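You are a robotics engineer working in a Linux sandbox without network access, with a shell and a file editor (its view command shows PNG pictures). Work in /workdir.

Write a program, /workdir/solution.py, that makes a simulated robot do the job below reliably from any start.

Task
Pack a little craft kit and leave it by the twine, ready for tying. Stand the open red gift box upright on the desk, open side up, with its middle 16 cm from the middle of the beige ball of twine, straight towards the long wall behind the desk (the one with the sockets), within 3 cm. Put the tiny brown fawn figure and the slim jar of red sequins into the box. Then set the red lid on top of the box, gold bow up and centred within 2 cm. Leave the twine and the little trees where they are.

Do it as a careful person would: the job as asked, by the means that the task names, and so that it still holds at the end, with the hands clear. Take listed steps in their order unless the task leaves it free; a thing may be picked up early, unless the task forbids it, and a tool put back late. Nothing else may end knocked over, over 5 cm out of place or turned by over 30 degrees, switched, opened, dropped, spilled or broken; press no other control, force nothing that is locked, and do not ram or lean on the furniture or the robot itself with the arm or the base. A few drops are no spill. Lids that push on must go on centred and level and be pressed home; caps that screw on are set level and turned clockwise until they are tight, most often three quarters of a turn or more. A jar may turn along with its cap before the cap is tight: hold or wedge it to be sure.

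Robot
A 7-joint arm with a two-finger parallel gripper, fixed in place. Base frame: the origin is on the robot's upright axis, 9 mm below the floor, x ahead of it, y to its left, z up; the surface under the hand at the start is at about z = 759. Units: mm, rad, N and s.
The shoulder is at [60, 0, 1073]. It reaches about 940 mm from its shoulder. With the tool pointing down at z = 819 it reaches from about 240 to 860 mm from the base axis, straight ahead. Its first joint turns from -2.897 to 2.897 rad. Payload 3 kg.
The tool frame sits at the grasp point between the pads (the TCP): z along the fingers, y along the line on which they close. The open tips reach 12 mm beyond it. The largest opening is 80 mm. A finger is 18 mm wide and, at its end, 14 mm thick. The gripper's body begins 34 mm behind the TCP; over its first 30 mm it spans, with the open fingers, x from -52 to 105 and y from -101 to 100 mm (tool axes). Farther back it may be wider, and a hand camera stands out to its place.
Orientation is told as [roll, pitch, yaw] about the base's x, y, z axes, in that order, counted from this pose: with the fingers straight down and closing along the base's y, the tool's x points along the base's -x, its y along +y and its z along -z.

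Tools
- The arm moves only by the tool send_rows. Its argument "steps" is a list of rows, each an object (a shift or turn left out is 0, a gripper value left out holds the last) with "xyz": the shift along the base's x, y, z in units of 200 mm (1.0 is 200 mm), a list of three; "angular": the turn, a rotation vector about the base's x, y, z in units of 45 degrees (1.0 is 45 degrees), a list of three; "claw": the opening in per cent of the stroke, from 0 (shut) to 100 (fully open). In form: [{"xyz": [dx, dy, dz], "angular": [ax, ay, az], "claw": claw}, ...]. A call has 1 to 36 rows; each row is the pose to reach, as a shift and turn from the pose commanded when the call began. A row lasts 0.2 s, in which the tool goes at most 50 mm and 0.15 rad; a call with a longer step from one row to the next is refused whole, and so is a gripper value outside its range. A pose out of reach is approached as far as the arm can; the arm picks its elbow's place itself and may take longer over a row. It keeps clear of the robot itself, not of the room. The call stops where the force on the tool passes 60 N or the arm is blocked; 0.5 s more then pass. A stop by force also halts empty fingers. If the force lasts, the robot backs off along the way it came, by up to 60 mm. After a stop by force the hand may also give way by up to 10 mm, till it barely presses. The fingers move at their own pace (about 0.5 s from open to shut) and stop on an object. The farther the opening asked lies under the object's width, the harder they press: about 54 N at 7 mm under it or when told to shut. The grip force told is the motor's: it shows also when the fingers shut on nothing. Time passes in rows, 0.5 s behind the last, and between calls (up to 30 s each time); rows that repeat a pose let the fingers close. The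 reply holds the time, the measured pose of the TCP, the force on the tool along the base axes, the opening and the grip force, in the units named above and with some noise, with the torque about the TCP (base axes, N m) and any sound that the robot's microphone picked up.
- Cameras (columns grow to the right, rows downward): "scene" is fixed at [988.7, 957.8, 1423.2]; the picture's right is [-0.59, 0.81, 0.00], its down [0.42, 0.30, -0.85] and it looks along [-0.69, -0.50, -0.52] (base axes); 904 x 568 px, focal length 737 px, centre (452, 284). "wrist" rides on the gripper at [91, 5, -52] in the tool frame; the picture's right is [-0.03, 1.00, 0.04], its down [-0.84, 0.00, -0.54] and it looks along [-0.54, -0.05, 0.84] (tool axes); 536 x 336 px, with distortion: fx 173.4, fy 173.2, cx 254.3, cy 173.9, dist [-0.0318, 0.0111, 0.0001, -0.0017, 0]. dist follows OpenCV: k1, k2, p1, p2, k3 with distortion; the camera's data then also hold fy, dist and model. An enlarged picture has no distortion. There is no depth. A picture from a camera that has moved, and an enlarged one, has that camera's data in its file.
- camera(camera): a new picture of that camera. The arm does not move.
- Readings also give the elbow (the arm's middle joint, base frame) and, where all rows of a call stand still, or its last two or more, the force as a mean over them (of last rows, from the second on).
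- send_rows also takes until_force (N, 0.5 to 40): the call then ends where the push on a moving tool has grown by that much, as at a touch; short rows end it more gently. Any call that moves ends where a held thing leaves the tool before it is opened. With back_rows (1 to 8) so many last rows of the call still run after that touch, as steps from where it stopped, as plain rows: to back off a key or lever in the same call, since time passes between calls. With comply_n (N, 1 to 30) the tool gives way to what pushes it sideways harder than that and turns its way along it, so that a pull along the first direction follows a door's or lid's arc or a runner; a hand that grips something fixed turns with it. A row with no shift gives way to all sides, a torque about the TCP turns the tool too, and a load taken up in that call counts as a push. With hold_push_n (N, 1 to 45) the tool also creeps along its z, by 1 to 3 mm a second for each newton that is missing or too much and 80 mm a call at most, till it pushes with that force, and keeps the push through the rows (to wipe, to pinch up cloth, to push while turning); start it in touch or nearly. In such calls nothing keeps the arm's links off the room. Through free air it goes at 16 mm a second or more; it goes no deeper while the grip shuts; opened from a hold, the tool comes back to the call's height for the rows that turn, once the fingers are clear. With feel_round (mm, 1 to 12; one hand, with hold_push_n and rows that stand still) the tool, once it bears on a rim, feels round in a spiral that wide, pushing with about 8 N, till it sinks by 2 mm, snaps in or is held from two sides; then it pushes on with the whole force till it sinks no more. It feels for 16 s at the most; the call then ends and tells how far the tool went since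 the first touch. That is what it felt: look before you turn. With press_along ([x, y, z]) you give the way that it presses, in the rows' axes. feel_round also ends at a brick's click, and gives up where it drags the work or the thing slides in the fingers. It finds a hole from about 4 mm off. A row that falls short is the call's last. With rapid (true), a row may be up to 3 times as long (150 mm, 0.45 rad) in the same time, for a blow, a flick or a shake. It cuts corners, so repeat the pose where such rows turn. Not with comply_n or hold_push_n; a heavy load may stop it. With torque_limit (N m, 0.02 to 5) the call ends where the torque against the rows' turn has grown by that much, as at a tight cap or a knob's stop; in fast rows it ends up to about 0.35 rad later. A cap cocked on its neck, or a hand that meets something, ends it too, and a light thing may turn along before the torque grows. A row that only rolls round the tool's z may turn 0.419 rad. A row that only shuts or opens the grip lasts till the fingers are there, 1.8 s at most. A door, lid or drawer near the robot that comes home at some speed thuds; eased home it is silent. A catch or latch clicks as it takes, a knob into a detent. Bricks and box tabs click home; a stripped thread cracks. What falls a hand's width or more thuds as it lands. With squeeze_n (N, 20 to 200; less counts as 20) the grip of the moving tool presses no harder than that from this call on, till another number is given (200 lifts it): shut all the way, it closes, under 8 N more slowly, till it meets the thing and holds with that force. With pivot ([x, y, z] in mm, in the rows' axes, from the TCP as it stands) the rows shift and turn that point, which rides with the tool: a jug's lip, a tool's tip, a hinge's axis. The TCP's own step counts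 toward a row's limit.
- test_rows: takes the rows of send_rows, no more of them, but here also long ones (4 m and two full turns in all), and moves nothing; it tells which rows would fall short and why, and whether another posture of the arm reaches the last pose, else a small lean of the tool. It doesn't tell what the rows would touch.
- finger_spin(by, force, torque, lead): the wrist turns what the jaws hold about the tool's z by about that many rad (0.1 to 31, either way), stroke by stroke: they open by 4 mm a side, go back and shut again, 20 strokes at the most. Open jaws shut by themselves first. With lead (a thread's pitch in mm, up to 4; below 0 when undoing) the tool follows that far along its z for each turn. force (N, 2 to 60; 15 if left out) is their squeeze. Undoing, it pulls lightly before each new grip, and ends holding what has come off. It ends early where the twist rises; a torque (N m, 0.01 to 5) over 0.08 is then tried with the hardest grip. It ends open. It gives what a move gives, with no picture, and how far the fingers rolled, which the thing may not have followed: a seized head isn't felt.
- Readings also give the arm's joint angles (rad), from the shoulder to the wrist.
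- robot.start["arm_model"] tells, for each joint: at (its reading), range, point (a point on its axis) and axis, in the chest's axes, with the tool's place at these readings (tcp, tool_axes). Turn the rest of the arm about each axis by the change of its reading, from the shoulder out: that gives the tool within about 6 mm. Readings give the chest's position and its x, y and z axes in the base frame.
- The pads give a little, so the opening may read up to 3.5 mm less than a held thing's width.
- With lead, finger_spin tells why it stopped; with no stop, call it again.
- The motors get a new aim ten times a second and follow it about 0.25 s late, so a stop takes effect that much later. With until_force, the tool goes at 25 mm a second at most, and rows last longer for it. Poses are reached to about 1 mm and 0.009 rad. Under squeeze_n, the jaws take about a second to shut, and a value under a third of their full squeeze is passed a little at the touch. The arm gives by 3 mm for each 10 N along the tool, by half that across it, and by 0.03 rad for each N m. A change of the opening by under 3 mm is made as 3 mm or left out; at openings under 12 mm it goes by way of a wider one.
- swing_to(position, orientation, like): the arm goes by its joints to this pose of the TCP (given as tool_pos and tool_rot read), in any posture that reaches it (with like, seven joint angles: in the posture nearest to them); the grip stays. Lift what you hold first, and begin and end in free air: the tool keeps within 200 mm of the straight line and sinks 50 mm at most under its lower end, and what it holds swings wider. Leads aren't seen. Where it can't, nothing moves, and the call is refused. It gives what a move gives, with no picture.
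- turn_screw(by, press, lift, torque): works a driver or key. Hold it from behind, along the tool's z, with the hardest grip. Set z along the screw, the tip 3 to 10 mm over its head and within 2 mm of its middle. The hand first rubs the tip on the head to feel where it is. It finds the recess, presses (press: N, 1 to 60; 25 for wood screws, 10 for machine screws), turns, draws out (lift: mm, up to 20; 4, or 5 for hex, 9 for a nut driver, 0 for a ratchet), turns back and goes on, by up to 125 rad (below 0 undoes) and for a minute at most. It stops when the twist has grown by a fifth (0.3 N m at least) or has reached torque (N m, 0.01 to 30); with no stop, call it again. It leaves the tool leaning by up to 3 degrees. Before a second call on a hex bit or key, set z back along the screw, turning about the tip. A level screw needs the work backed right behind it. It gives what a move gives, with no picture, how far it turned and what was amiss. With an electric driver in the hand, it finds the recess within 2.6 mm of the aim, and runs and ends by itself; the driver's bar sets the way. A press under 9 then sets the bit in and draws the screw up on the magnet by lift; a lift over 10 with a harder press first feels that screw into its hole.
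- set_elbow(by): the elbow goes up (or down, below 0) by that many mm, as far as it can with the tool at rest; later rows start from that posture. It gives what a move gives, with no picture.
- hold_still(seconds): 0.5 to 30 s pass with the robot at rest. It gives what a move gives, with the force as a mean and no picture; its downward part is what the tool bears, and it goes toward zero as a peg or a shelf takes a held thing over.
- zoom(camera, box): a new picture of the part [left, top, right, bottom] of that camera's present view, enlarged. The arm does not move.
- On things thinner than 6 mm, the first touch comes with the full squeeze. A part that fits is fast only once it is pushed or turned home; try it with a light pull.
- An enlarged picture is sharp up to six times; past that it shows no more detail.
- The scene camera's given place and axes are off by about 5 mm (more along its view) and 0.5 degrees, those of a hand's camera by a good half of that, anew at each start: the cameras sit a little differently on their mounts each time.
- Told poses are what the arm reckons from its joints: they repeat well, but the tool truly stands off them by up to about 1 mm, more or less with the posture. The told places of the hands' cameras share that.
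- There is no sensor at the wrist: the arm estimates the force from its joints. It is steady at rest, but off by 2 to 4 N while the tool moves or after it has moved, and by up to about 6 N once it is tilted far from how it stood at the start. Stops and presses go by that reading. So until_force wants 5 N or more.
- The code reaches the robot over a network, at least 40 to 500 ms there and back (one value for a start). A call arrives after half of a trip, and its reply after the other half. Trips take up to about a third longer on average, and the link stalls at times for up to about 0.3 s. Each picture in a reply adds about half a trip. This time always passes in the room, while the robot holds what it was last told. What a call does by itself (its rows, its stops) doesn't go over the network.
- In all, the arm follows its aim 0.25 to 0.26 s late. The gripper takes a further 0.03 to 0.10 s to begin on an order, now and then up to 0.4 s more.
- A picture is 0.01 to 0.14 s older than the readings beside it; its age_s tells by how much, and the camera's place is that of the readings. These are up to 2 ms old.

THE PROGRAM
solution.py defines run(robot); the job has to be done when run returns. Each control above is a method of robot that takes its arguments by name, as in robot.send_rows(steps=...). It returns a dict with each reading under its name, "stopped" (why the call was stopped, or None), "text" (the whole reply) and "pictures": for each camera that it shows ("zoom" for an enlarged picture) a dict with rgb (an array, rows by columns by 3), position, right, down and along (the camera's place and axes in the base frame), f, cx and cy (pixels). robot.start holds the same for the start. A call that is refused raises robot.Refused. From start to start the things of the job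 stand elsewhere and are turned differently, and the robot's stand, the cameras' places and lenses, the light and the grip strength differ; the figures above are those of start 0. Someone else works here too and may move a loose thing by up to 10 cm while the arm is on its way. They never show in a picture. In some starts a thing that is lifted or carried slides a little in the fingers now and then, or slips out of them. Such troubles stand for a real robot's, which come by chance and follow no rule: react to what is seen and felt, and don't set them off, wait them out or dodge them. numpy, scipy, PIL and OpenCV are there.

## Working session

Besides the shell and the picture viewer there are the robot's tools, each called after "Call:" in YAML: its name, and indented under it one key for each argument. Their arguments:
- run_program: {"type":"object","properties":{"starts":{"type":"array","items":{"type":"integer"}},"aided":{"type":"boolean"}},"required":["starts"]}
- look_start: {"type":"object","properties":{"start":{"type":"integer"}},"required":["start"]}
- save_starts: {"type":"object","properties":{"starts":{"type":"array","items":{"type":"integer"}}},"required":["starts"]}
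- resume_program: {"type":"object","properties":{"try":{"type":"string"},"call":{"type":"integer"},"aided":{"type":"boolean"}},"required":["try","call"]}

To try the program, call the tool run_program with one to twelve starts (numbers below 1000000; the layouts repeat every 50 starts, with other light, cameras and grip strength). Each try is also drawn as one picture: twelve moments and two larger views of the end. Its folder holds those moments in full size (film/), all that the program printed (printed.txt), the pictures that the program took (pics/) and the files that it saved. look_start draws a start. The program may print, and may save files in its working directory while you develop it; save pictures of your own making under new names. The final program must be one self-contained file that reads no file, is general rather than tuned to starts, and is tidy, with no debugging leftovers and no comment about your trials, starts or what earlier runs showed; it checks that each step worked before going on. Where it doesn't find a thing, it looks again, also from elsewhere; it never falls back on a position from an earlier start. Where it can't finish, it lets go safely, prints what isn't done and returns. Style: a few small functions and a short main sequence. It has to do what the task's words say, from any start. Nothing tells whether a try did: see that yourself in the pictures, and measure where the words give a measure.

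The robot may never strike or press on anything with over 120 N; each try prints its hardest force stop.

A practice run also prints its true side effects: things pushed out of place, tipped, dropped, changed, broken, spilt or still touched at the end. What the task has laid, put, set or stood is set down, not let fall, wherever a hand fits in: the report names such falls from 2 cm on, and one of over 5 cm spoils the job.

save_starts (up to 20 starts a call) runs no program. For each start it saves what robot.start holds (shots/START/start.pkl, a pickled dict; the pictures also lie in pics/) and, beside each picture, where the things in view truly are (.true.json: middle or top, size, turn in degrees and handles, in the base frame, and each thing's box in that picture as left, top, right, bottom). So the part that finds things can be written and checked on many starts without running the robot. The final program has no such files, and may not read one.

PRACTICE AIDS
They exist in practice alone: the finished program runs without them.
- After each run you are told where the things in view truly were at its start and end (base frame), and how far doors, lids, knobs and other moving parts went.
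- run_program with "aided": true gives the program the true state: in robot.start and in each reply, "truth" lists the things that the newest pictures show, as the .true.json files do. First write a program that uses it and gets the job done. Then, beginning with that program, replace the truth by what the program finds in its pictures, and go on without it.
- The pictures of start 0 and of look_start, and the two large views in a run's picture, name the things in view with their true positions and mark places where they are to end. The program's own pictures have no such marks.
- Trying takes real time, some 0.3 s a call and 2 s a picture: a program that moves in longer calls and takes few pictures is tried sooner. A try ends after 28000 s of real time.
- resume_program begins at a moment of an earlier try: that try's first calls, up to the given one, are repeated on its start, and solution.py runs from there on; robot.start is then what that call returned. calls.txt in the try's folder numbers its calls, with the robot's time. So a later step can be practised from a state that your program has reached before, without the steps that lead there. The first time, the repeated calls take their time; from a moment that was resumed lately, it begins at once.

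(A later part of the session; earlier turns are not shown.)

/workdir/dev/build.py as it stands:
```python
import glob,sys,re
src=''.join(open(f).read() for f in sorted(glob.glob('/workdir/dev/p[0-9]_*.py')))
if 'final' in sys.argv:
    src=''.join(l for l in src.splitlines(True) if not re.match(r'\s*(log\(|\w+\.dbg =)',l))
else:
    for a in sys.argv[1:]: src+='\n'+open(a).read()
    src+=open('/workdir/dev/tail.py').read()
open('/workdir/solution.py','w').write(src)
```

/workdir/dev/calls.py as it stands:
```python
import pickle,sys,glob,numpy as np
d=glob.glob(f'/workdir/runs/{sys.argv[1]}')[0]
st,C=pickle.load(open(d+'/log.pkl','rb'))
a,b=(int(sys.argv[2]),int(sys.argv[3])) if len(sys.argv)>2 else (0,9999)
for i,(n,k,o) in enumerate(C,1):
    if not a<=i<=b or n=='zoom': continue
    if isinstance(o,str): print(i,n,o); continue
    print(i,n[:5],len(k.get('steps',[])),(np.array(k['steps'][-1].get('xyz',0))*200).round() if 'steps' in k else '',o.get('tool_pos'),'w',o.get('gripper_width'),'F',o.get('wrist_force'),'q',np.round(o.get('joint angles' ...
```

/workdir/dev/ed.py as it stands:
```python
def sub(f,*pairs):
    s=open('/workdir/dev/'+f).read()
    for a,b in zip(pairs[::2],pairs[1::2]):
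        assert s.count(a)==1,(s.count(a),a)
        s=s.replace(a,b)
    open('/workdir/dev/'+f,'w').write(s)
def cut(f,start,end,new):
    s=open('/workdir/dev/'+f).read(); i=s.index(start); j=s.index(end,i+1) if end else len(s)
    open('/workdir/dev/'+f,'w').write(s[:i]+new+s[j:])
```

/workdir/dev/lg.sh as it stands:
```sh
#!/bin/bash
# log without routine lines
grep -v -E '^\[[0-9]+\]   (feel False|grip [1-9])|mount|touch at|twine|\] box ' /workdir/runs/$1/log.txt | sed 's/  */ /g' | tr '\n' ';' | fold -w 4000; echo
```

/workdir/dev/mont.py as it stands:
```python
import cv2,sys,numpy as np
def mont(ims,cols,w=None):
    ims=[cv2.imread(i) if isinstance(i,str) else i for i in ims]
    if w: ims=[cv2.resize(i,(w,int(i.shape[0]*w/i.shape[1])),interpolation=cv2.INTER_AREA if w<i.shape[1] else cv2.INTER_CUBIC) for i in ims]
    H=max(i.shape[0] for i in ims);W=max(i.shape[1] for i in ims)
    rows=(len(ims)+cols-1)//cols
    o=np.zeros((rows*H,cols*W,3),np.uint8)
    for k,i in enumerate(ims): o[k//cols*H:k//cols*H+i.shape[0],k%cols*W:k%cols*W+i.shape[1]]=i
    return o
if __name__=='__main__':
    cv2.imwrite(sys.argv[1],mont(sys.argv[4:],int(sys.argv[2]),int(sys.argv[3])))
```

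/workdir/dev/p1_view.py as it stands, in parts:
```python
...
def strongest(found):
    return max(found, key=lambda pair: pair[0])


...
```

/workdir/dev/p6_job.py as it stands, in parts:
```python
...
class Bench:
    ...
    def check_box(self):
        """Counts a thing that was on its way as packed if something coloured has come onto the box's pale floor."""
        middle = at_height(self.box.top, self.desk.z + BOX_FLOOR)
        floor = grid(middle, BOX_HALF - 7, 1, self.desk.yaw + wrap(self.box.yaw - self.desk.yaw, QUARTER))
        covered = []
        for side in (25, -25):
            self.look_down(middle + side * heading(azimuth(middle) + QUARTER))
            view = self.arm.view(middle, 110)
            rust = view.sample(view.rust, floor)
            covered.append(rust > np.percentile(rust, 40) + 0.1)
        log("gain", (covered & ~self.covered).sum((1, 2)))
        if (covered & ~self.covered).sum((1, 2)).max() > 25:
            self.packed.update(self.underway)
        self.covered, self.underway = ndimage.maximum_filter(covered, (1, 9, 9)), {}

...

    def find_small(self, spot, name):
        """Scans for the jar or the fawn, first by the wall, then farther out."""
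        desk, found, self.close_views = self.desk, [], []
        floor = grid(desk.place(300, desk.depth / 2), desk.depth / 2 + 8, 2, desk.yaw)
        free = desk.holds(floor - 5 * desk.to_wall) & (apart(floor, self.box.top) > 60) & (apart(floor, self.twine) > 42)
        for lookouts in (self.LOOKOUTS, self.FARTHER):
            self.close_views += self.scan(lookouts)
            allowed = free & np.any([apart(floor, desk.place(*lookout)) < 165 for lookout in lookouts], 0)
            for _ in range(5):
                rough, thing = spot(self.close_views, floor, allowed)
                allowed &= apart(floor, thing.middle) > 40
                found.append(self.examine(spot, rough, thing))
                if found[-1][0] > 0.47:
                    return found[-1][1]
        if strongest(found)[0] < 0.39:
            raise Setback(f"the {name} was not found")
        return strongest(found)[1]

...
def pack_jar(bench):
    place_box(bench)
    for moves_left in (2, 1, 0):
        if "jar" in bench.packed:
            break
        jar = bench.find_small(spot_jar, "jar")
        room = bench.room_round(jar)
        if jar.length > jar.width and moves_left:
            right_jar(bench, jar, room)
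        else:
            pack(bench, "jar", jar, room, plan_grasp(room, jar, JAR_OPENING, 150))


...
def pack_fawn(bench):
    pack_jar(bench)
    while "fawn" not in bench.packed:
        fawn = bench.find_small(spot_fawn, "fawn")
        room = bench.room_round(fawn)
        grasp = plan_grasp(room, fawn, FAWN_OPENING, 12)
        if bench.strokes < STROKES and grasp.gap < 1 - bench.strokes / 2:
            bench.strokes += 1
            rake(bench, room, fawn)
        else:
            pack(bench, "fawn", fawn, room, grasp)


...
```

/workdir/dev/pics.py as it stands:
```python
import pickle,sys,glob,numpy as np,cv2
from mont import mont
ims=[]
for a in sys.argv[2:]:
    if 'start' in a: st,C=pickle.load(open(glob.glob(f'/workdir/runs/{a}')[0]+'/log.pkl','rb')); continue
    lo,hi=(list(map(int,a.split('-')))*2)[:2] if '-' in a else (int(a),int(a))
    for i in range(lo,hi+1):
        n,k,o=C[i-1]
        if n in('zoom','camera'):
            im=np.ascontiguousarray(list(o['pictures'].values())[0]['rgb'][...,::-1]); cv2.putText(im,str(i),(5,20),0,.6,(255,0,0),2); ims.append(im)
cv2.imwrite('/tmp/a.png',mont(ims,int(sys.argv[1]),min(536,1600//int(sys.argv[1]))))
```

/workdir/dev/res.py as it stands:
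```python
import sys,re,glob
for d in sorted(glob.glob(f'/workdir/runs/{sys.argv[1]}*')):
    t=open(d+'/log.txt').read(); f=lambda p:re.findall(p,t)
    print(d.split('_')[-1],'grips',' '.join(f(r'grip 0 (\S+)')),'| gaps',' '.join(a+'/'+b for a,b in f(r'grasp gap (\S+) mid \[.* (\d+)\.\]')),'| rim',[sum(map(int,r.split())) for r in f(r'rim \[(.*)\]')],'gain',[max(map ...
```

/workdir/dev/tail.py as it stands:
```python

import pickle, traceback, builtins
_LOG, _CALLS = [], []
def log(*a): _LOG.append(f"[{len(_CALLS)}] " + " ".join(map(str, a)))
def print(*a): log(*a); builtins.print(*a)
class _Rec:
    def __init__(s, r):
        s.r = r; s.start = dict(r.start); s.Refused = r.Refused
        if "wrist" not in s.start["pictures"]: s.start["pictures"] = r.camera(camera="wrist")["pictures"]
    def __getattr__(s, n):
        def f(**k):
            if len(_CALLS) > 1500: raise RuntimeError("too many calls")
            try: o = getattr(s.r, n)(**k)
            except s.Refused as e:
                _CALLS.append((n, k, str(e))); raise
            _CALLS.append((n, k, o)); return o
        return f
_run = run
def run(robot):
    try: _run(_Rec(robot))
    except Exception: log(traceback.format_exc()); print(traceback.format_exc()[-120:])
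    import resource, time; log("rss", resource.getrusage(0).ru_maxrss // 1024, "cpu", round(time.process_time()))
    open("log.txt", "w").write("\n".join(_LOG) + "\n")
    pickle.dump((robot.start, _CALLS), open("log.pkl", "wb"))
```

```bash
cd /workdir/dev && ./lg.sh 036_start15 | cut -c1-4000
```

```text
[44] bare 185.0;[50] again [-0.1 -0.3 18.7];[51] feel True [-0.2 -0.3 18.7];[106] cand 0.41 was 0.38 close 0.75 [300. 215. 14.] 17.0 60;[114] bare 190.0;[122] cap [np.float32(0.0), np.float32(0.63)];[122] slant gap -12.5 [199. 612. 0.];[122] grasp gap -2.5 mid [-0. 0. 7.] lean 1 roll -0.01 along 0.11;[130] again [ 0.4 -0.4 5.4];[131] feel True [0.6 0.1 5. ];[132] grip 0 29.2;[137] again [-0.2 0.8 16.9];[138] feel True [-0.1 0.6 16.9];[179] cand 0.30 was 0.28 close 0.30 [412. 406. 75.] 0.0 29.0;[183] cand 0.21 was 0.00 close 0.69 [190. 602. 14.] 149.0 60;[189] bare 125.0;[193] cap [np.float32(0.63), np.float32(0.0)];[193] slant gap 11.8 [134. 760. 0.];[202] grip 0 29.2;[207] again [ 0.7 -0.9 58.3];[208] feel True [ 0.5 -0.8 58.3];[249] cand 0.28 was 0.28 close 0.29 [412. 406. 75.] 0.0 29.0;[253] cand 0.22 was 0.23 close 0.21 [417. 406. 75.] 0.0 29.0;[261] cand 0.20 was 0.22 close 0.15 [360. 165. 14.] 143.0 60;[267] cand 0.13 was 0.17 close 0.05 [457. 404. 14.] 63.0 60;[271] cand 0.09 was 0.16 close 0.13 [411. 454. 75.] 0.0 29.0;[300] cand 0.69 was -0.00 close 0.84 [132. 759. 75.] 0.0 29.0;[300] grasp gap 87.1 mid [ 0. -0. 6.] lean 0 roll -0.00 along 0.98;[300] release rise [0.] z [-0. -0. -1.] [-38. -8. -26.];[300] lift 25;[309] grip 0 27.6;[314] rim [ 0 24 30 30];[315] again [ 0.1 -0.4 5.2];[316] feel True [0.4 0.1 5.3];[325] gain [36 40];[371] cand 0.14 was 0.13 close 0.51 [282. 36. 16.] 52.0 21.0;[371] grasp gap -18.5 mid [ 1. 1. 12.] lean 46 roll -0.33 along 0.52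;[371] roomy [324. 149. 16.] [14.];[371] stroke [-4.42 -0.3 0.44 -0.26 27.86 60. ] [22.3] [6.2 0. 1.7] tilt 31.0 to [311. 88. 16.];[380] grip 0 27.6;[388] again [ 0.4 -0.3 2.6];[396] rim [ 0 26 30 30];[406] gain [24 19];[406] Setback: the jar is not to be seen in the box.;[455] cand 0.27 was 0.28 close 0.29 [411. 407. 75.] 0.0 29.0;[459] cand 0.23 was 0.23 close 0.28 [413. 406. 75.] 0.0 29.0;[467] cand 0.20 was 0.22 close 0.15 [360. 165. 14.] 143.0 60;[473] cand 0.15 was 0.18 close 0.05 [458. 405. 14.] 57.0 60;[477] cand 0.09 was 0.16 close 0.15 [413. 461. 75.] 0.0 29.0;[506] cand 0.32 was 0.25 close 0.28 [281. 842. 14.] 155.0 60;[510] cand 0.28 was 0.34 close 0.32 [278. 820. 14.] 149.0 60;[514] cand 0.28 was 0.00 close 0.26 [313. 908. 14.] 166.0 60;[518] cand 0.26 was 0.37 close 0.21 [388. 761. 14.] 34.0 60;[522] cand 0.23 was 0.33 close 0.20 [410. 514. 75.] 0.0 29.0;[528] bare 190.0;[534] cap [np.float32(0.0), np.float32(0.0)];[534] slant gap -13.5 [199. 612. 0.];[534] grasp gap -2.5 mid [-0. -0. 6.] lean 2 roll 0.00 along 0.05;[542] feel True [ 0.7 0.5 21.3];[542] Setback: the hand met something on its way to the jar.;[591] cand 0.28 was 0.28 close 0.29 [412. 405. 75.] 0.0 29.0;[595] cand 0.22 was 0.23 close 0.21 [417. 406. 75.] 0.0 29.0;[603] cand 0.22 was 0.22 close 0.16 [360. 165. 14.] 143.0 60;[609] cand 0.13 was 0.13 close 0.05 [492. 400. 75.] 0.0 29.0;[615] cand 0.07 was 0.07 close 0.12 [ 86. 281. 14.] 52.0 60;[646] cand 0.34 was 0.25 close 0.29 [280. 839. 14.] 155.0 60;[650] cand 0.29 was 0.00 close 0.26 [312. 907. 14.] 166.0 60;[654] cand 0.28 was 0.34 close 0.32 [278. 819. 14.] 143.0 60;[658] cand 0.26 was 0.37 close 0.21 [388. 761. 14.] 34.0 60;[662] cand 0.24 was 0.33 close 0.17 [408. 519. 75.] 0.0 29.0;[668] bare 190.0;[674] cap [np.float32(0.0), np.float32(0.0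)];[674] slant gap -13.5 [199. 612. 0.];[674] grasp gap -2.5 mid [-0. -0. 6.] lean 0 roll 0.00 along 0.05;[682] feel True [ 0.4 0.1 20.7];[682] Setback: the hand met something on its way to the jar.;[731] cand 0.26 was 0.23 close 0.28 [413. 406. 75.] 0.0 29.0;[735] cand 0.23 was 0.28 close 0.26 [410. 407. 75.] 0.0 29.0;[743] cand 0.20 was 0.22 close 0.15 [360. 165. 14.] 143.0 60;[749] cand 0.15 was 0.18 close 0.05 [457. 406. 14.] 57.0 60;[755] cand 0.07 was 0.07 close 0.12 [ 86. 281. 14.] 52.0 60;[786] cand 0.33 was 0.28 close 0.29 [281. 841. 14.] 155.0 60;[790] cand 0.29 was 0.00 close 0.26 [313. 907. 14.] 166.0 60;[794] cand 0.26 was 0.37 close 0.30 [279. 817. 14.] 143.0 60;[798] cand 0.26 was
 0.37 close 0.21 [389. 761. 14.] 34.0 60;[802] cand 0.23 was 0.33 close 0.18 [408. 517. 75.] 0.0 29.0;[808] bare 190.0;[814] cap [np.float32(0.0), np.float32(0.0)];[814] slant gap -13.5 [199. 612. 0.];[814] grasp gap -2.5 mid [-0. -0. 6.] lean 0 roll 0.00 along 0.05;[821] again [ 0.1 -0.8 1.2];[823] feel True [ 0.1 0.8 20.7];[823] Setback: the hand met something on its way to the jar.;[872] cand 0.28 was 0.28 close 0.29 [412. 406. 75.] 0.0 29.0;[876] cand 0.21 was 0.22 close 0.11 [425. 406. 75.] 0.0 29.0;[884] cand 0.21 was 0.22 close 0.16 [360. 165. 14.] 143.0 60;[890] cand 0.14 was 0.13 close 0.04 [492. 400. 75.] 0.0 29.0;[896] cand 0.07 was 0.06 close 0.13 [ 86. 281. 14.] 52.0 60;[927] cand 0.34 was 0.28 close 0.29 [281. 839. 14.] 155.0 60;[931] cand 0.29 was 0.00 close 0.25 [314. 909. 14.] 172.0 60;[935] cand 0.27 was 0.37 close 0.31 [279. 817. 14.] 143.0 60;[939] cand 0.25 was 0.37 close 0.21 [389. 761. 14.] 34.0 60;[943] cand 0.23 was 0.33 close 0.22 [411. 513. 75.] 0.0 29.0;[949] bare 190.0;[955] cap [np.float32(0.0), np.float32(0.0)];[955] slant gap -5.6 [196. 609. 0.];[955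] grasp gap -2.5 mid [0. 0. 6.] lean 0 roll 0.00 along 0.08;[962] again [ 0.1 -0.9 1.3];[964] feel True [-0.2 1. 21.2];[964] Setback: the hand met something on its way to the jar.;[1013] cand 0.25 was 0.28 close 0.30 [412. 406. 75.] 0.0 29.0;[1017] cand 0.22 was 0.23 close 0.19 [419. 407. 75.] 0.0 29.0;[1025] cand 0.19 was 0.22 close 0.15 [360. 165. 14.] 143.0 60;[1031] cand 0.11 was 0.12 close 0.04 [494. 400. 75.] 0.0 29.0;[1035] cand 0.07 was 0.07 close 0.12 [ 86. 282. 14.] 46.0 60;[1064] cand 0.34 was 0.26 close 0.29 [282. 841. 14.] 155.0 60;[1068] cand 0.29 was 0.00 close 0.25 [314. 907. 14.] 166.0 60;[1072] cand 0.29 was 0.33 close 0.33 [280. 820. 14.] 149.0 60;[1076] cand 0.25 was 0.37 close 0.21 [390. 761. 14.] 34.0 60;[1080] cand 0.23 was 0.33 close 0.17 [410. 532. 14.] 23.0 60;[1086] bare 190.0;[1092] cap [np.float32(0.0), np.float32(0.0)];[1092] slant gap -13.5 [199. 612. 0.];[1092] grasp gap -2.5 mid [-0. -0. 6.] lean 0 roll 0.00 along 0.05;[1100] feel True [ 1. 1.1 20.6];[1100] Setback: the hand met something on its way to the jar.;[1149] cand 0.30 was 0.28 close 0.29 [412. 406. 75.] 0.0 29.0;[1153] cand 0.22 was 0.23 close 0.24 [415. 406. 75.] 0.0 29.0;[1161] cand 0.20 was 0.22 close 0.15 [360. 165. 14.] 143.0 60;[1167] cand 0.15 was 0.18 close 0.05 [457. 405. 14.] 63.0 60;[1173] cand 0.07 was 0.07 close 0.13 [ 86. 281. 14.] 52.0 60;[1204] cand 0.33 was 0.28 close 0.29 [282. 840. 14.] 155.0 60;[1208] cand 0.29 was 0.00 close 0.25 [315. 907. 14.] 166.0 60;[1212] cand 0.27 was 0.37 close 0.30 [279. 817. 14.] 143.0 60;[1216] cand 0.26 was 0.35 close 0.21 [390. 760. 14.] 40.0 60;[1220] cand 0.23 was 0.33 close 0.18 [409. 519. 75.] 0.0 29.0;[1226] bare 190.0;[1232] cap [np.float32(0.0), np.float32(0.0)];[1232] slant gap -13.5 [199. 612. 0.];[1232] grasp gap 2.5 mid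 [-2. -1. 7.] lean 4 roll -0.03 along 0.22;[1240] feel True [ 0.8 0.2 19.6];[1240] Setback: the hand met something on its way to the jar.;[1289] cand 0.25 was 0.28 close 0.30 [413. 406. 75.] 0.0 29.0;[1293] cand 0.22 was 0.23 close 0.19 [419. 407. 75.] 0.0 29.0;[1301] cand 0.20 was 0.22 close 0.15 [359. 166. 14.] 143.0 60;[1307] cand 0.13 was 0.17 close 0.05 [459. 404. 14.] 57.0 60;[1313] cand 0.07 was 0.07 close 0.13 [ 86. 281. 14.] 52.0 60;[1344] cand 0.34 was 0.26 close 0.29 [282. 839. 14.] 155.0 60;[1348] cand 0.29 was 0.00 close 0.25 [314. 907. 14.] 166.0 60;[1352] cand 0.28 was 0.33 close 0.32 [280. 820. 14.] 149.0 60;[1356] cand 0.25 was 0.35 close 0.22 [390. 760. 14.] 40.0 60;[1360] cand 0.24 was 0.33 close 0.21 [410. 514. 75.] 0.0 29.0;[1366] bare 190.0;[1372] cap [np.float32(0.0), np.float32(0.0)];[1372] slant gap -14.1 [199. 612. 0.];[1372] grasp gap 2.5 mid [-2. -1. 7.] lean 4 roll -0.03 along 0.22;[1379] again [ 0.5 0.2 -0.4];[1381] feel True [-0.1 0.6 19.9];[1381] Setback: the hand met something on its way to the jar.;[1384] Not done: put the fawn into the box; set the
 lid on the box.;[1384] rss 618 cpu 263;
```

```bash
cd /workdir/dev && python3 pics.py 3 036_start15 320-325 401-406 300 514; grep -h gain /workdir/runs/0{29,30,31,32}*/log.txt | sed 's/.*gain//' | tr '\n' ' '; python3 calls.py 036_start15 396 406
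```

```text
 [0 0]  [ 5 97]  [64 84]  [138 347]  [92 82]  [ 26 128]  [ 26 149]  [ 19 128]  [ 29 164]  [59 61]  [213 255]  [74 80]  [  0 262]  [66 68]  [490 646]  [0 0]  [277 432]  [74 80]  [152   0]  [68 70]  [188 181]  [233 236]  [221 214]  [95 90]  [0 0]  [  0 436]  [89 87]  [  0 203]  [63 62]  [348 108]  [68 60]  [213   0]  [105 108]  [453 627]  [87 90]  [178 292]  [70 87] 397 send_ 26 [   0.    0. -126.] [438.5, 690.4, 826.2] w 27.6 F [-0.8, -0.3, 0.9] q [1.1, 1.1, -0.0, 0.9, 0.0, 1.1, 0.1] 
398 send_ 2 0 [438.5, 690.4, 825.0] w 45.6 F [-0.9, -0.4, 0.9] q [1.1, 1.1, -0.0, 0.9, 0.0, 1.1, 0.1] 
399 send_ 5 [ 0.  0. 97.] [437.9, 690.4, 922.0] w 45.6 F [2.1, -0.2, -0.4] q [1.1, 1.0, -0.0, 0.9, 0.0, 1.2, 0.1] 
400 send_ 2 0 [438.0, 690.4, 922.3] w 79.6 F [2.1, -0.2, 0.0] q [1.1, 1.0, -0.0, 0.9, 0.0, 1.2, 0.1] 
401 send_ 3 [ 0.  0. 49.] [438.1, 690.7, 970.7] w 79.6 F [1.7, 0.1, 0.9] q [1.1, 1.0, -0.0, 0.8, 0.0, 1.4, 0.1] 
402 swing 0  [395.7, 705.2, 971.8] w 79.6 F [1.9, 0.8, 0.4] q [1.1, 0.6, -0.0, 1.6, -0.0, 0.3, -2.8] 
403 send_ 3 [  0.   0. -56.] [395.7, 705.0, 915.6] w 79.6 F [1.5, 1.6, 0.4] q [1.1, 0.7, -0.0, 1.7, -0.1, 0.2, -2.8] 
405 send_ 3 [ 42. -21.   1.] [437.6, 684.5, 916.6] w 79.6 F [1.6, 1.9, -1.1] q [1.1, 0.7, -0.0, 1.6, -0.0, 0.2, -2.8] 
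```

View /tmp/a.png

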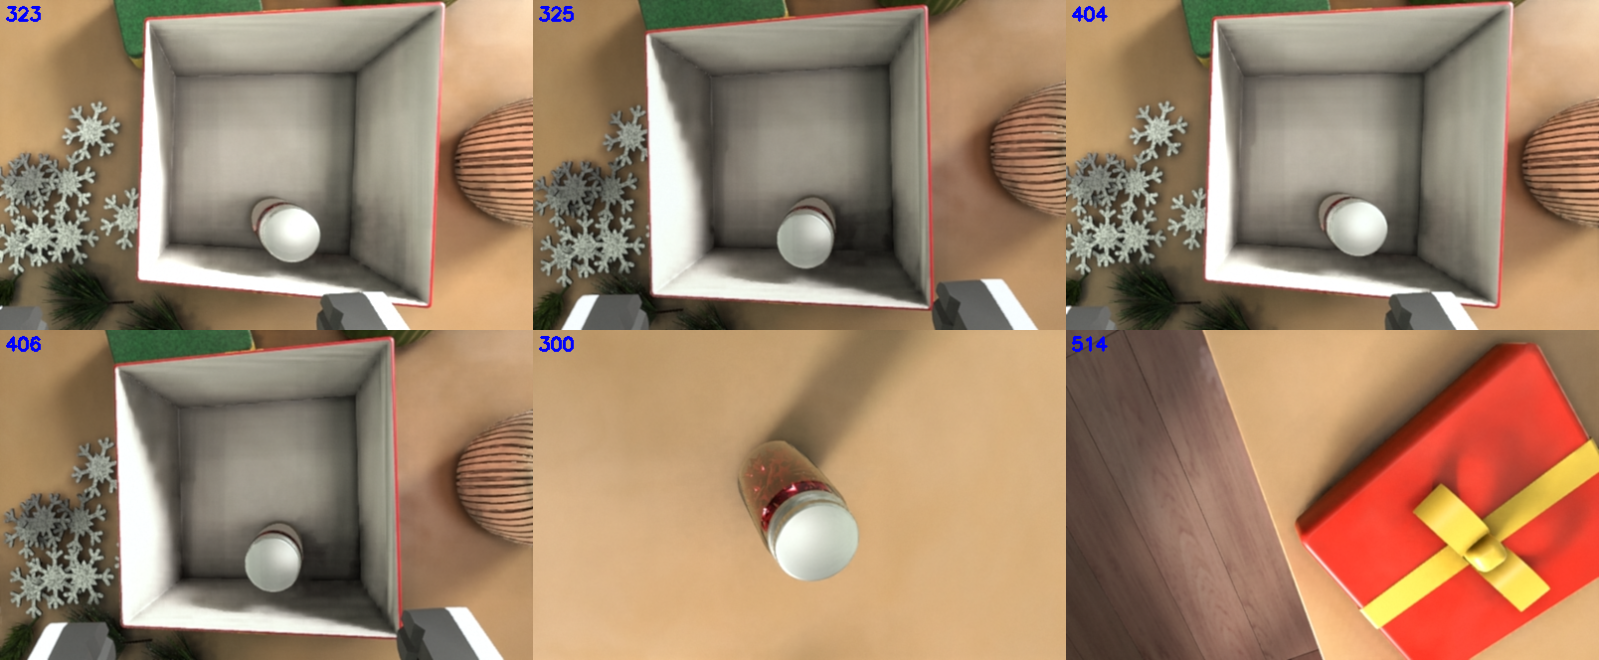

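```bash
cd /workdir/dev && cat > /tmp/e.py <<'E'
from ed import *
sub('p6_job.py','for side in (25, -25):','for side in (45, -45):',
'''    def find_small(self, spot, name):
        """Scans for the jar or the fawn, first by the wall, then farther out."""
        desk, found, self.close_views = self.desk, [], []
''','''    def find_small(self, name):
        """Scans for the jar or the fawn, first by the wall, then farther out."""
        spot, sure = {"jar": (spot_jar, 0.62), "fawn": (spot_fawn, 0.47)}[name]
        desk, found, self.close_views = self.desk, [], []
''','found[-1][0] > 0.47','found[-1][0] > sure','strongest(found)[0] < 0.39','strongest(found)[0] < sure - 0.08',
'find_small(spot_jar, "jar")','find_small("jar")','find_small(spot_fawn, "fawn")','find_small("fawn")')
E
PYTHONPATH=$PYTHONPATH:. python3 /tmp/e.py && python3 build.py; sed -i 's/|mount|touch at|twine|/|again|mount|touch at|twine|/' lg.sh; cat > lg2.sh <<'E'
#!/bin/bash
# short log
grep -E 'Setback|grip 0|gap|gain|closed|held|Not done|close 0\.[4-9]|Error|line' /workdir/runs/$1/log.txt | sed -E 's/  */ /g; s/ lean.*//; s/cand .* close/c/' | tr '\n' ';' | cut -c1-${2:-2500}; echo
E
chmod +x lg2.sh
```

```text
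(no output)
```

Call:
run_program:
  starts: [15,8,13,14]

```text
start 15: the program ran to its end; ended at 2199 s after 1455 calls; force stops 0; side effects: none; picture: runs/037_start15/film.png
truly, at the start (base frame, mm): gift box middle [344.0, 502.0, 792.0], turned -39.0 degrees; craft desk top [656.0, 1086.0, 743.0], turned 46.0 degrees; fawn figurine middle [29.0, 902.0, 757.0], turned -134.0 degrees; sequin jar middle [76.0, 886.0, 781.0], turned 56.0 degrees; box lid middle [656.0, 391.0, 769.0], turned -113.0 degrees
truly, at the end (base frame, mm): gift box middle [459.0, 725.0, 792.0], turned -44.0 degrees; craft desk top [656.0, 1086.0, 743.0], turned 46.0 degrees; sequin jar middle [428.0, 705.0, 785.0], turned 2.0 degrees; box lid middle [656.0, 391.0, 769.0], turned -113.0 degrees; ball of twine middle [575.0, 615.0, 779.0], turned 46.0 degrees
Setback: the fawn was not found.
Setback: the fawn was not found.
Setback: the fawn was not found.
Setback: the fawn was not found.
Setback: the fawn was not found.
Setback: the fawn was not found.
Setback: the fawn was not found.
Setback: the fawn was not found.
Not done: put the fawn into the box; set the lid on the box.

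start 8: the program ran to its end; ended at 866 s after 470 calls; force stops 0; side effects: none; picture: runs/037_start8/film.png
truly, at the start (base frame, mm): gift box middle [263.0, 412.0, 804.0], turned -105.0 degrees; craft desk top [658.0, 1074.0, 756.0], turned 45.0 degrees; fawn figurine middle [34.0, 899.0, 769.0], turned 64.0 degrees; sequin jar middle [81.0, 872.0, 794.0], turned 49.0 degrees; box lid middle [450.0, 226.0, 781.0], turned 116.0 degrees; ball of twine middle [511.0, 466.0, 792.0], turned 45.0 degrees; white pom-pom middle [150.0, 491.0, 761.0], turned 45.0 degrees; white pom-pom middle [161.0, 509.0, 761.0], turned 44.0 degrees; white pom-pom middle [167.0, 517.0, 760.0], turned 45.0 degrees; white pom-pom middle [172.0, 525.0, 760.0], turned 45.0 degrees; white pom-pom middle [147.0, 501.0, 761.0], turned 45.0 degrees; white pom-pom middle [178.0, 533.0, 760.0], turned 45.0 degrees; white pom-pom middle [183.0, 541.0, 760.0], turned 45.0 degrees; white pom-pom middle [158.0, 518.0, 760.0], turned 44.0 degrees; white pom-pom middle [163.0, 526.0, 760.0], turned 45.0 degrees; white pom-pom middle [188.0, 550.0, 761.0], turned 45.0 degrees
truly, at the end (base frame, mm): gift box middle [406.0, 578.0, 804.0], turned -136.0 degrees; craft desk top [658.0, 1074.0, 756.0], turned 45.0 degrees; box lid middle [406.0, 579.0, 852.0], turned 45.0 degrees; ball of twine middle [511.0, 466.0, 792.0], turned 45.0 degrees; pine pick middle [295.0, 675.0, 772.0], turned 45.0 degrees; pine pick middle [254.0, 647.0, 773.0], turned 45.0 degrees; glitter snowflake middle [332.0, 750.0, 758.0], turned -141.0 degrees; pine pick middle [285.0, 731.0, 773.0], turned 45.0 degrees; white glue pot middle [613.0, 749.0, 778.0], turned 45.0 degrees; white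 pom-pom middle [188.0, 550.0, 761.0], turned 45.0 degrees; pine pick middle [210.0, 670.0, 773.0], turned 45.0 degrees; pine pick middle [232.0, 705.0, 772.0], turned 45.0 degrees; glitter snowflake middle [392.0, 802.0, 757.0], turned 67.0 degrees; white pom-pom middle [183.0, 541.0, 760.0], turned 45.0 degrees; glitter snowflake middle [307.0, 775.0, 759.0], turned 13.0 degrees; white pom-pom middle [179.0, 553.0, 760.0], turned 45.0 degrees
The kit is packed.

start 13: the program ran to its end; ended at 517 s after 337 calls; force stops 0; side effects: none; picture: runs/037_start13/film.png
truly, at the start (base frame, mm): gift box middle [418.0, 408.0, 792.0], turned 52.0 degrees; craft desk top [700.0, 1033.0, 743.0], turned 42.0 degrees; fawn figurine middle [146.0, 895.0, 758.0], turned 31.0 degrees; sequin jar middle [106.0, 860.0, 781.0], turned 31.0 degrees; box lid middle [567.0, 254.0, 769.0], turned -51.0 degrees; white pom-pom middle [170.0, 471.0, 749.0], turned 42.0 degrees; pom-pom zip bag middle [152.0, 530.0, 747.0]; white pom-pom middle [182.0, 488.0, 748.0], turned 42.0 degrees; berry zip bag middle [63.0, 599.0, 747.0]; light green pom-pom middle [174.0, 556.0, 748.0], turned 42.0 degrees; white pom-pom middle [187.0, 546.0, 748.0], turned 42.0 degrees; white pom-pom middle [205.0, 520.0, 748.0], turned 42.0 degrees; neon yellow pom-pom middle [195.0, 540.0, 748.0], turned 42.0 degrees; tall green bottle-brush tree middle [-4.0, 691.0, 795.0], turned 42.0 degrees; tinsel pipe cleaner middle [140.0, 606.0, 749.0]; white pom-pom middle [210.0, 528.0, 749.0], turned 42.0 degrees
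truly, at the end (base frame, mm): gift box middle [513.0, 625.0, 792.0], turned 42.0 degrees; craft desk top [700.0, 1033.0, 743.0], turned 42.0 degrees; box lid middle [513.0, 624.0, 840.0], turned -48.0 degrees; ball of twine middle [613.0, 507.0, 776.0], turned 42.0 degrees; white glue pot middle [663.0, 710.0, 766.0], turned 75.0 degrees; sponge middle [528.0, 795.0, 760.0]; glitter snowflake middle [399.0, 735.0, 746.0], turned 31.0 degrees; pine pick middle [322.0, 649.0, 760.0], turned 42.0 degrees; glitter snowflake middle [362.0, 722.0, 746.0], turned -143.0 degrees; pine pick middle [315.0, 705.0, 761.0], turned 42.0 degrees; glitter snowflake middle [368.0, 779.0, 747.0], turned -148.0 degrees; pine pick middle [280.0, 623.0, 760.0], turned 42.0 degrees; glitter snowflake middle [338.0, 748.0, 747.0], turned 11.0 degrees; glitter snowflake middle [320.0, 765.0, 747.0], turned 44.0 degrees; glitter snowflake middle [349.0, 802.0, 748.0], turned 11.0 degrees; pine pick middle [261.0, 681.0, 760.0], turned 42.0 degrees
The kit is packed.

start 14: the program ran to its end; ended at 532 s after 317 calls; force stops 0; side effects: none; picture: runs/037_start14/film.png
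truly, at the start (base frame, mm): gift box middle [345.0, 405.0, 798.0], turned 33.0 degrees; craft desk top [639.0, 1026.0, 750.0], turned 42.0 degrees; fawn figurine middle [102.0, 889.0, 764.0], turned 157.0 degrees; sequin jar middle [44.0, 848.0, 788.0], turned 42.0 degrees; box lid middle [551.0, 241.0, 775.0], turned -127.0 degrees; white pom-pom middle [138.0, 505.0, 755.0], turned 43.0 degrees; white pom-pom middle [133.0, 497.0, 754.0], turned 42.0 degrees; white pom-pom middle [127.0, 490.0, 754.0], turned 42.0 degrees; white pom-pom middle [144.0, 513.0, 754.0], turned 42.0 degrees; white pom-pom middle [121.0, 482.0, 755.0], turned 42.0 degrees; white pom-pom middle [149.0, 521.0, 755.0], turned 42.0 degrees; white pom-pom middle [115.0, 473.0, 754.0], turned 42.0 degrees; white pom-pom middle [109.0, 464.0, 754.0], turned 42.0 degrees; white pom-pom middle [129.0, 506.0, 754.0], turned 42.0 degrees; white pom-pom middle [123.0, 499.0, 755.0], turned 42.0 degrees; white pom-pom middle [118.0, 491.0, 754.0], turned 42.0 degrees
truly, at the end (base frame, mm): gift box middle [453.0, 632.0, 798.0], turned 42.0 degrees; craft desk top [639.0, 1026.0, 750.0], turned 42.0 degrees; box lid middle [453.0, 632.0, 846.0], turned -138.0 degrees; ball of twine middle [551.0, 517.0, 782.0], turned 42.0 degrees; white glue pot middle [582.0, 703.0, 772.0], turned 42.0 degrees; sponge middle [435.0, 821.0, 766.0]; glitter snowflake middle [301.0, 715.0, 752.0], turned -143.0 degrees; pine pick middle [261.0, 642.0, 767.0], turned 42.0 degrees; pine pick middle [254.0, 698.0, 768.0], turned 42.0 degrees; glitter snowflake middle [307.0, 772.0, 753.0], turned -148.0 degrees; glitter snowflake middle [277.0, 741.0, 753.0], turned 11.0 degrees; pine pick middle [219.0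, 616.0, 766.0], turned 42.0 degrees; glitter snowflake middle [288.0, 795.0, 754.0], turned 11.0 degrees; glitter snowflake middle [259.0, 759.0, 753.0], turned 44.0 degrees; pine pick middle [200.0, 674.0, 766.0], turned 42.0 degrees; glitter snowflake middle [270.0, 805.0, 751.0], turned -141.0 degrees
Setback: the fingers missed the fawn.
The kit is packed.
```

```bash
cd /workdir/dev && python3 res.py 037
```

```text
Traceback (most recent call last):
  File "/workdir/dev/res.py", line 4, in <module>
    print(d.split('_')[-1],'grips',' '.join(f(r'grip 0 (\S+)')),'| gaps',' '.join(a+'/'+b for a,b in f(r'grasp gap (\S+) mid \[.* (\d+)\.\]')),'| rim',[sum(map(int,r.split())) for r in f(r'rim \[(.*)\]')],'gain',[max(map(int,r.split())) for r in f(r'gain \[(.*)\]')],'cands',len(f('cand')),'refind',len(f('refind')),'held',' '.join(f(r'held (.*)')[-1].split()) if f('held ') else '',' '.join(''.join(f(r'closed.*')).split()))
                                                                                                                                                                                                                     ~~~^^^^^^^^^^^^^^^^^^^^
ValueError: invalid literal for int() with base 10: '-0.2'
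```

```bash
cd /workdir/dev && sed -i "s/r'gain \\\\\[/r' gain \\\\[/" res.py && sed -i 's/|gap|gain|/|gap| gain|stroke|/' lg2.sh && python3 res.py 037; ./lg.sh 037_start15 | cut -c1-2200 | head -1;  ./lg.sh 037_start14 | cut -c1-1500; python3 calls.py 037_start15 195 230
```

```text
start13 grips 3.1 27.7 27.7 6.1 0.0 17.9 | gaps 12.2/5 -13.1/12 4.3/4 | rim [109, 104, 116] gain [507, 477, 79] cands 3 refind 0 held [ 0.8 -0.7 1.7] -1.1 69.1 closed [9.9 0.9 3.1]
start14 grips 3.0 27.7 0.0 3.0 0.0 17.5 | gaps 12.2/7 2.5/6 2.5/13 | rim [94, 117] gain [386, 95] cands 3 refind 0 held [-1.3 -0. 1.1] -0.8 68.1 closed [10. -2.2 5.3]
start15 grips 3.0 27.6 27.6 27.6 27.4 | gaps 12.7/6 -20.0/11 -6.1/11 -7.5/10 | rim [74, 75, 72, 70] gain [347, 363, 361, 334] cands 102 refind 0 held  
start8 grips 3.0 27.6 27.6 27.6 27.6 20.8 0.0 17.6 | gaps 12.5/6 -6.7/12 -15.5/12 -1.8/13 4.3/10 | rim [95, 96, 95, 96, 101] gain [404, 413, 430, 401, 87] cands 5 refind 0 held [-1.5 -0.7 -0.2] -1.3 67.7 closed [ 9.7 -0. 4.9]
[44] bare 120.0;[51] feel True [-0.1 -0.2 20.2];[68] grip 0 3.0;[73] feel True [-0.3 0.2 8.4];[126] cand 0.47 was 0.46 close 0.92 [305. 81. 75.] 0.0 29.0;[126] grasp gap 12.7 mid [0. 0. 6.] lean 29 roll -0.01 along 0.97;[126] release rise [1.3] z [ 0.34 0.35 -0.87] [-32. 6. -25.];[126] lift 25;[135] grip 0 27.6;[140] rim [ 3 27 30 14];[142] feel True [-1.1 0.1 5.1];[151] gain [ 90 347];[197] cand 0.13 was 0.14 close 0.51 [283. 36. 16.] 52.0 21.0;[197] grasp gap -20.0 mid [ 4. 1. 11.] lean 47 roll -0.24 along 0.63;[197] roomy [163. 68. 16.] [10.4];[197] stroke [-4.36 -0.13 0.8 -2.1 34. 60. ] [26.3] [7.1 0. 0.4] tilt 18.0 to [225. 51. 16.];[206] grip 0 27.6;[221] rim [ 2 27 30 16];[231] gain [ 88 363];[269] cand 0.11 was 0.00 close 0.39 [251. 69. 4.] 149.0 21.0;[275] cand 0.09 was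 0.00 close 0.00 [387. 446. 4.] 143.0 21.0;[283] cand 0.06 was 0.06 close 0.01 [401. 138. 4.] 11.0 21.0;[289] cand 0.05 was 0.00 close 0.00 [370. 385. 4.] 0.0 21.0;[293] cand 0.04 was 0.00 close 0.01 [374. 418. 28.] 52.0 21.0;[322] cand 0.06 was 0.12 close 0.07 [424. 639. 28.] 86.0 21.0;[326] cand 0.05 was 0.01 close 0.08 [412. 552. 4.] 178.0 21.0;[330] cand 0.04 was 0.00 close 0.29 [345. 927. 16.] 69.0 21.0;[334] cand 0.04 was 0.00 close 0.17 [465. 586. 4.] 23.0 21.0;[338] cand 0.04 was 0.00 close 0.00 [375. 438. 28.] 126.0 21.0;[338] Setback: the fawn was not found.;[385] cand 0.11 was 0.00 close 0.38 [251. 70. 4.] 149.0 21.0;[391] cand 0.09 was 0.00 close 0.00 [360. 452. 4.] 74.0 21.0;[399] cand 0.07 was 0.06 close 0.01 [394. 144. 4.] 86.0 21.0;[405] cand 0.05 was 0.00 close 0.01 [374. 418. 28.] 52.0 21.0;[409] cand 0.04 was 0.00 close 0.01 [324. 430. 4.] 126.0 21.0;[438] cand 0.05 was 0.01 close 0.09 [409. 557. 28.] 29.0 21.0;[442] cand 0.05 was 0.04 close 0.32 [430. 593. 16.] 92.0 21.0;[446] cand 0.05 was 0.00 close 0.02 [494. 597. 16.] 23.0 21.0;[450] cand 0.04 was 0.01 close 0.00 [365. 525. 28.] 6.0 21.0;[454] cand 0.04 was 0.12 close 0.05 [427. 631. 16.] 86.0 21.0;[454] Setback: the fawn was not found.;[501] cand 0.10 was 0.00 close 0.38 [251. 70. 4.] 149.0 21.0;[507] cand 0.10 was 0.00 close 0.00 [385. 456. 16.] 143.0 21.0;[515] cand 0.06 was 0.06 close 0.01 [392. 147. 16.] 92.0 
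[44] bare 110.0;[51] feel True [ 0. -0.1 17.7];[68] grip 0 3.0;[73] feel True [0.3 0.6 5.3];[126] cand 0.58 was 0.56 close 0.90 [290. 88. 75.] 0.0 29.0;[126] grasp gap 12.2 mid [1. 0. 7.] lean 18 roll 0.01 along 1.00;[126] release rise [0.] z [ 0.23 0.21 -0.95] [-38. 6. -26.];[126] lift 25;[135] grip 0 27.7;[140] rim [13 27 30 24];[142] feel True [-0.2 0.7 5.9];[151] gain [152 386];[197] cand 0.45 was 0.35 close 0.59 [361. 94. 16.] 160.0 21.0;[197] grasp gap 2.5 mid [1. 1. 6.] lean 39 roll 0.00 along 0.96;[197] release rise [46.4] z [-0. -0. -1.] [ 2. 2. -38.];[197] lift 25;[204] grip 0 0.0;[204] Setback: the fingers missed the fawn.;[253] cand 0.31 was 0.27 close 0.47 [351. 99. 4.] 103.0 21.0;[253] grasp gap 2.5 mid [-2. -2. 13.] lean 30 roll -0.02 along 0.34;[253] release rise [51.4] z [ 0. 0. -1.] [ 0. -0. -45.];[253] lift 25;[260] feel True [0.1 0. 4.1];[261] grip 0 3.0;[266] rim [30 30 27 30];[269] grip 0 0.0;[276] gain [95 90];[282] lidfit 0.85 [551.96, 241.28, 778.41, 0.93, -0.06, 0.04];[282] lid [552. 241.3 778.4] 53.3;[294] lidfit 0.85 [552.09, 241.31, 778.12, -2.21, -0.07, 0.04];[294] lid [552.1 241.3 778.1] -126.8;[294] lid plan 14.6 [ 0. 0. -1.] -0.2;[298] feel True [ 0.9 -0.5 10.1];[300] grip 0 17.5;[303] held [-1.3 -0. 1.1] -0.8 68.1;[310] feel True [0.4 0.3 7.3];[317] lidfit 0.84 [453.6, 632.41, 851.55, 0.75, -0.0, 0.05];[317] lid [453.6 632.4 851.6] 42.8;[317] closed [10. -2.2 5.3];[317] The kit is packed.;[317] rss 312 cpu 38;
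196 send_ 3 [45. 33.  0.] [34.9, 800.5, 916.8] w 79.6 F [1.2, -1.3, 0.8] q [1.6, 0.8, 0.0, 1.5, -0.1, 0.3, -2.8] 
198 send_ 6 [ 86. -84.  55.] [120.5, 716.4, 970.4] w 79.6 F [1.5, 0.1, -0.6] q [1.4, 0.5, 0.1, 1.9, 0.0, 0.2, -3.0] 
199 swing 0  [427.9, 701.4, 971.8] w 79.6 F [3.4, 1.1, 1.6] q [1.2, 0.7, -0.1, 1.5, -0.2, 0.5, 0.4] 
200 send_ 1 [-1.  0. -0.] [426.4, 701.4, 971.6] w 79.6 F [2.7, 0.4, 1.7] q [1.2, 0.7, -0.1, 1.5, -0.2, 0.5, 0.4] 
201 send_ 2 0 [426.4, 701.4, 971.6] w 47.6 F [2.7, 0.4, 1.6] q [1.2, 0.7, -0.1, 1.5, -0.2, 0.5, 0.4] 
202 send_ 2 [ 18. -17.  10.] [444.4, 684.5, 980.6] w 47.6 F [0.4, 1.2, -0.3] q [1.2, 0.6, -0.1, 1.6, -0.1, 0.5, 0.4] 
203 send_ 7 [-17.  17. -19.] [427.6, 701.3, 961.7] w 47.6 F [0.7, -0.1, -1.4] q [1.2, 0.7, -0.1, 1.5, -0.2, 0.4, 0.4] 
204 send_ 24 [  -1.    0. -116.] [427.1, 701.8, 845.9] w 47.6 F [1.5, 1.9, -0.5] q [1.2, 0.9, -0.2, 1.5, -0.2, 0.3, 0.5] 
205 send_ 4 [ -0.  -0. -20.] [426.2, 701.4, 826.4] w 47.6 F [0.8, 0.1, 0.3] q [1.2, 0.9, -0.2, 1.5, -0.2, 0.2, 0.5] 
206 send_ 2 0 [426.4, 701.1, 826.4] w 27.6 F [0.6, 0.4, -0.1] q [1.2, 0.9, -0.2, 1.5, -0.2, 0.2, 0.5] 
207 send_ 6 [  1.   0. 130.] [427.1, 701.9, 955.7] w 27.6 F [2.1, -0.2, -0.3] q [1.2, 0.7, -0.1, 1.5, -0.2, 0.4, 0.5] 
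208 send_ 1 [ 0.  0. 16.] [428.0, 701.1, 971.5] w 27.6 F [0.7, -0.1, -1.0] q [1.2, 0.7, -0.1, 1.5, -0.2, 0.5, 0.4] 
209 swing 0  [179.3, 775.8, 971.6] w 27.6 F [2.0, 2.2, -1.5] q [1.0, 0.7, 0.5, 1.7, 0.4, 0.0, -1.0] 
210 send_ 1 [-1. -0. -0.] [178.1, 775.5, 971.6] w 27.6 F [1.7, 2.0, -0.3] q [1.0, 0.7, 0.5, 1.7, 0.4, 0.0, -1.0] 
211 send_ 8 [-115.  113.    3.] [63.0, 888.8, 973.7] w 27.6 F [2.0, 2.3, 0.6] q [1.5, 1.0, 0.1, 1.1, 0.3, 0.2, -0.6] 
212 send_ 7 [-18.  18. -19.] [45.4, 906.0, 954.1] w 27.6 F [1.8, 1.4, -0.6] q [1.6, 1.1, 0.1, 1.0, 0.2, 0.3, -0.5] 
213 send_ 23 [  -0.    0. -115.] [45.3, 906.5, 839.7] w 27.6 F [3.0, 1.1, -0.1] q [1.6, 1.4, 0.1, 0.7, 0.2, 0.2, -0.6] 
214 send_ 5 [ -0.  -0. -20.] [45.7, 906.8, 820.9] w 27.6 F [5.1, 0.4, 3.2] q [1.6, 1.5, 0.1, 0.6, 0.2, 0.3, -0.6] 
215 send_ 1 [0. 0. 2.] [45.6, 906.8, 820.9] w 27.6 F [5.0, 1.2, 1.1] q [1.6, 1.5, 0.1, 0.6, 0.2, 0.3, -0.6] 
216 send_ 19 [-37. -62.   0.] [8.5, 844.1, 820.7] w 27.6 F [1.1, 3.4, -0.9] q [1.6, 1.1, 0.2, 1.3, 0.2, -0.1, -0.6] 
217 send_ 7 [  3.   4. 135.] [10.7, 848.2, 954.8] w 27.6 F [3.9, 1.2, -1.7] q [1.6, 0.9, 0.1, 1.4, 0.3, 0.1, -0.6] 
218 send_ 8 [ 122. -119.   17.] [132.7, 728.5, 971.9] w 27.6 F [2.3, 0.9, -0.2] q [1.0, 0.6, 0.6, 2.0, 0.3, -0.1, -0.9] 
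219 swing 0  [427.0, 701.8, 971.7] w 27.6 F [0.6, 1.7, -0.6] q [1.2, 0.7, -0.2, 1.5, -0.1, 0.5, 0.4] 
220 send_ 1 [  0.  -0. -20.] [427.4, 701.8, 951.3] w 27.6 F [1.5, 0.7, -0.5] q [1.2, 0.7, -0.2, 1.5, -0.1, 0.4, 0.4] 
222 send_ 26 [  -0.   -0. -125.] [426.8, 701.5, 826.3] w 27.6 F [1.1, -0.3, 1.8] q [1.2, 0.9, -0.2, 1.5, -0.2, 0.2, 0.5] 
223 send_ 2 0 [426.9, 701.4, 825.7] w 45.6 F [1.0, -0.1, 1.0] q [1.2, 0.9, -0.2, 1.5, -0.2, 0.2, 0.5] 
224 send_ 5 [ 0.  0. 96.] [427.1, 701.2, 921.7] w 45.6 F [2.1, 0.3, -1.0] q [1.2, 0.7, -0.2, 1.6, -0.2, 0.4, 0.5] 
225 send_ 2 0 [427.1, 701.3, 921.8] w 79.6 F [2.1, 0.1, -0.8] q [1.2, 0.7, -0.2, 1.6, -0.2, 0.4, 0.5] 
226 send_ 3 [ 0.  0. 50.] [426.6, 700.7, 970.6] w 79.6 F [1.0, 0.2, -0.8] q [1.2, 0.7, -0.1, 1.5, -0.2, 0.5, 0.4] 
227 swing 0  [378.4, 713.7, 971.4] w 79.6 F [1.4, 0.8, 0.3] q [1.2, 0.6, -0.0, 1.6, -0.0, 0.3, -2.8] 
228 send_ 3 [ -0.   1. -55.] [378.2, 715.1, 916.0] w 79.6 F [-0.7, 0.4, 1.9] q [1.2, 0.7, -0.0, 1.6, -0.0, 0.2, -2.8] 
230 send_ 4 [ 76. -40.  -0.] [452.8, 676.2, 915.7] w 79.6 F [1.3, 0.2, -0.5] q [1.1, 0.7, -0.0, 1.6, -0.0, 0.2, -2.9] 
```

```bash
cd /workdir/dev && ./lg2.sh 037_start15 3000; grep -E "close 0\.[23]" /workdir/runs/037_start15/log.txt | sed -E 's/  */ /g' | tr '\n' ';'
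```

```text
[68] grip 0 3.0;[126] c 0.92 [305. 81. 75.] 0.0 29.0;[126] grasp gap 12.7 mid [0. 0. 6.];[135] grip 0 27.6;[151] gain [ 90 347];[197] c 0.51 [283. 36. 16.] 52.0 21.0;[197] grasp gap -20.0 mid [ 4. 1. 11.];[197] stroke [-4.36 -0.13 0.8 -2.1 34. 60. ] [26.3] [7.1 0. 0.4] tilt 18.0 to [225. 51. 16.];[206] grip 0 27.6;[231] gain [ 88 363];[338] Setback: the fawn was not found.;[454] Setback: the fawn was not found.;[572] Setback: the fawn was not found.;[690] Setback: the fawn was not found.;[812] Setback: the fawn was not found.;[934] grasp gap -6.1 mid [ 1. 0. 11.];[934] stroke [-4.54 -0.08 0.5 -2.34 34. 60. ] [34.6] [6.9 0. 0.1] tilt 0.0 to [191. 70. 4.];[941] grip 0 27.6;[967] gain [ 68 361];[1013] c 0.43 [212. 81. 4.] 11.0 21.0;[1076] grasp gap -7.5 mid [ 2. -0. 10.];[1076] stroke [ 2.58 0.38 0.72 -2.39 22. 56.38] [22.5] [5. 0. 1.2] tilt 51.0 to [156. 79. 4.];[1083] grip 0 27.4;[1109] gain [ 97 334];[1218] Setback: the fawn was not found.;[1336] Setback: the fawn was not found.;[1452] Setback: the fawn was not found.;[1455] Not done: put the fawn into the box; set the lid on the box.;

[269] cand 0.11 was 0.00 close 0.39 [251. 69. 4.] 149.0 21.0;[330] cand 0.04 was 0.00 close 0.29 [345. 927. 16.] 69.0 21.0;[385] cand 0.11 was 0.00 close 0.38 [251. 70. 4.] 149.0 21.0;[442] cand 0.05 was 0.04 close 0.32 [430. 593. 16.] 92.0 21.0;[501] cand 0.10 was 0.00 close 0.38 [251. 70. 4.] 149.0 21.0;[566] cand 0.04 was 0.00 close 0.29 [347. 927. 16.] 69.0 21.0;[619] cand 0.11 was 0.00 close 0.39 [251. 70. 4.] 149.0 21.0;[684] cand 0.04 was 0.00 close 0.30 [345. 928. 16.] 63.0 21.0;[737] cand 0.10 was 0.00 close 0.38 [251. 69. 4.] 149.0 21.0;[796] cand 0.06 was 0.04 close 0.31 [445. 583. 28.] 46.0 21.0;[808] cand 0.04 was 0.00 close 0.24 [542. 548. 4.] 143.0 21.0;[812] cand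 0.04 was 0.00 close 0.30 [349. 924. 28.] 74.0 21.0;[859] cand 0.10 was 0.00 close 0.39 [251. 70. 4.] 155.0 21.0;[922] cand 0.06 was 0.04 close 0.31 [433. 590. 16.] 86.0 21.0;[1070] cand 0.04 was 0.00 close 0.31 [346. 927. 16.] 69.0 21.0;[1161] cand 0.06 was 0.01 close 0.33 [180. 92. 4.] 29.0 21.0;[1212] cand 0.04 was 0.00 close 0.31 [347. 927. 16.] 69.0 21.0;[1279] cand 0.06 was 0.01 close 0.34 [180. 92. 4.] 29.0 21.0;[1318] cand 0.05 was 0.04 close 0.31 [445. 583. 28.] 52.0 21.0;[1332] cand 0.04 was 0.00 close 0.29 [347. 927. 16.] 69.0 21.0;[1391] cand 0.07 was 0.01 close 0.25 [180. 92. 4.] 29.0 21.0;[1452] cand 0.04 was 0.00 close 0.31 [347. 927. 16.] 69.0 21.0;
```

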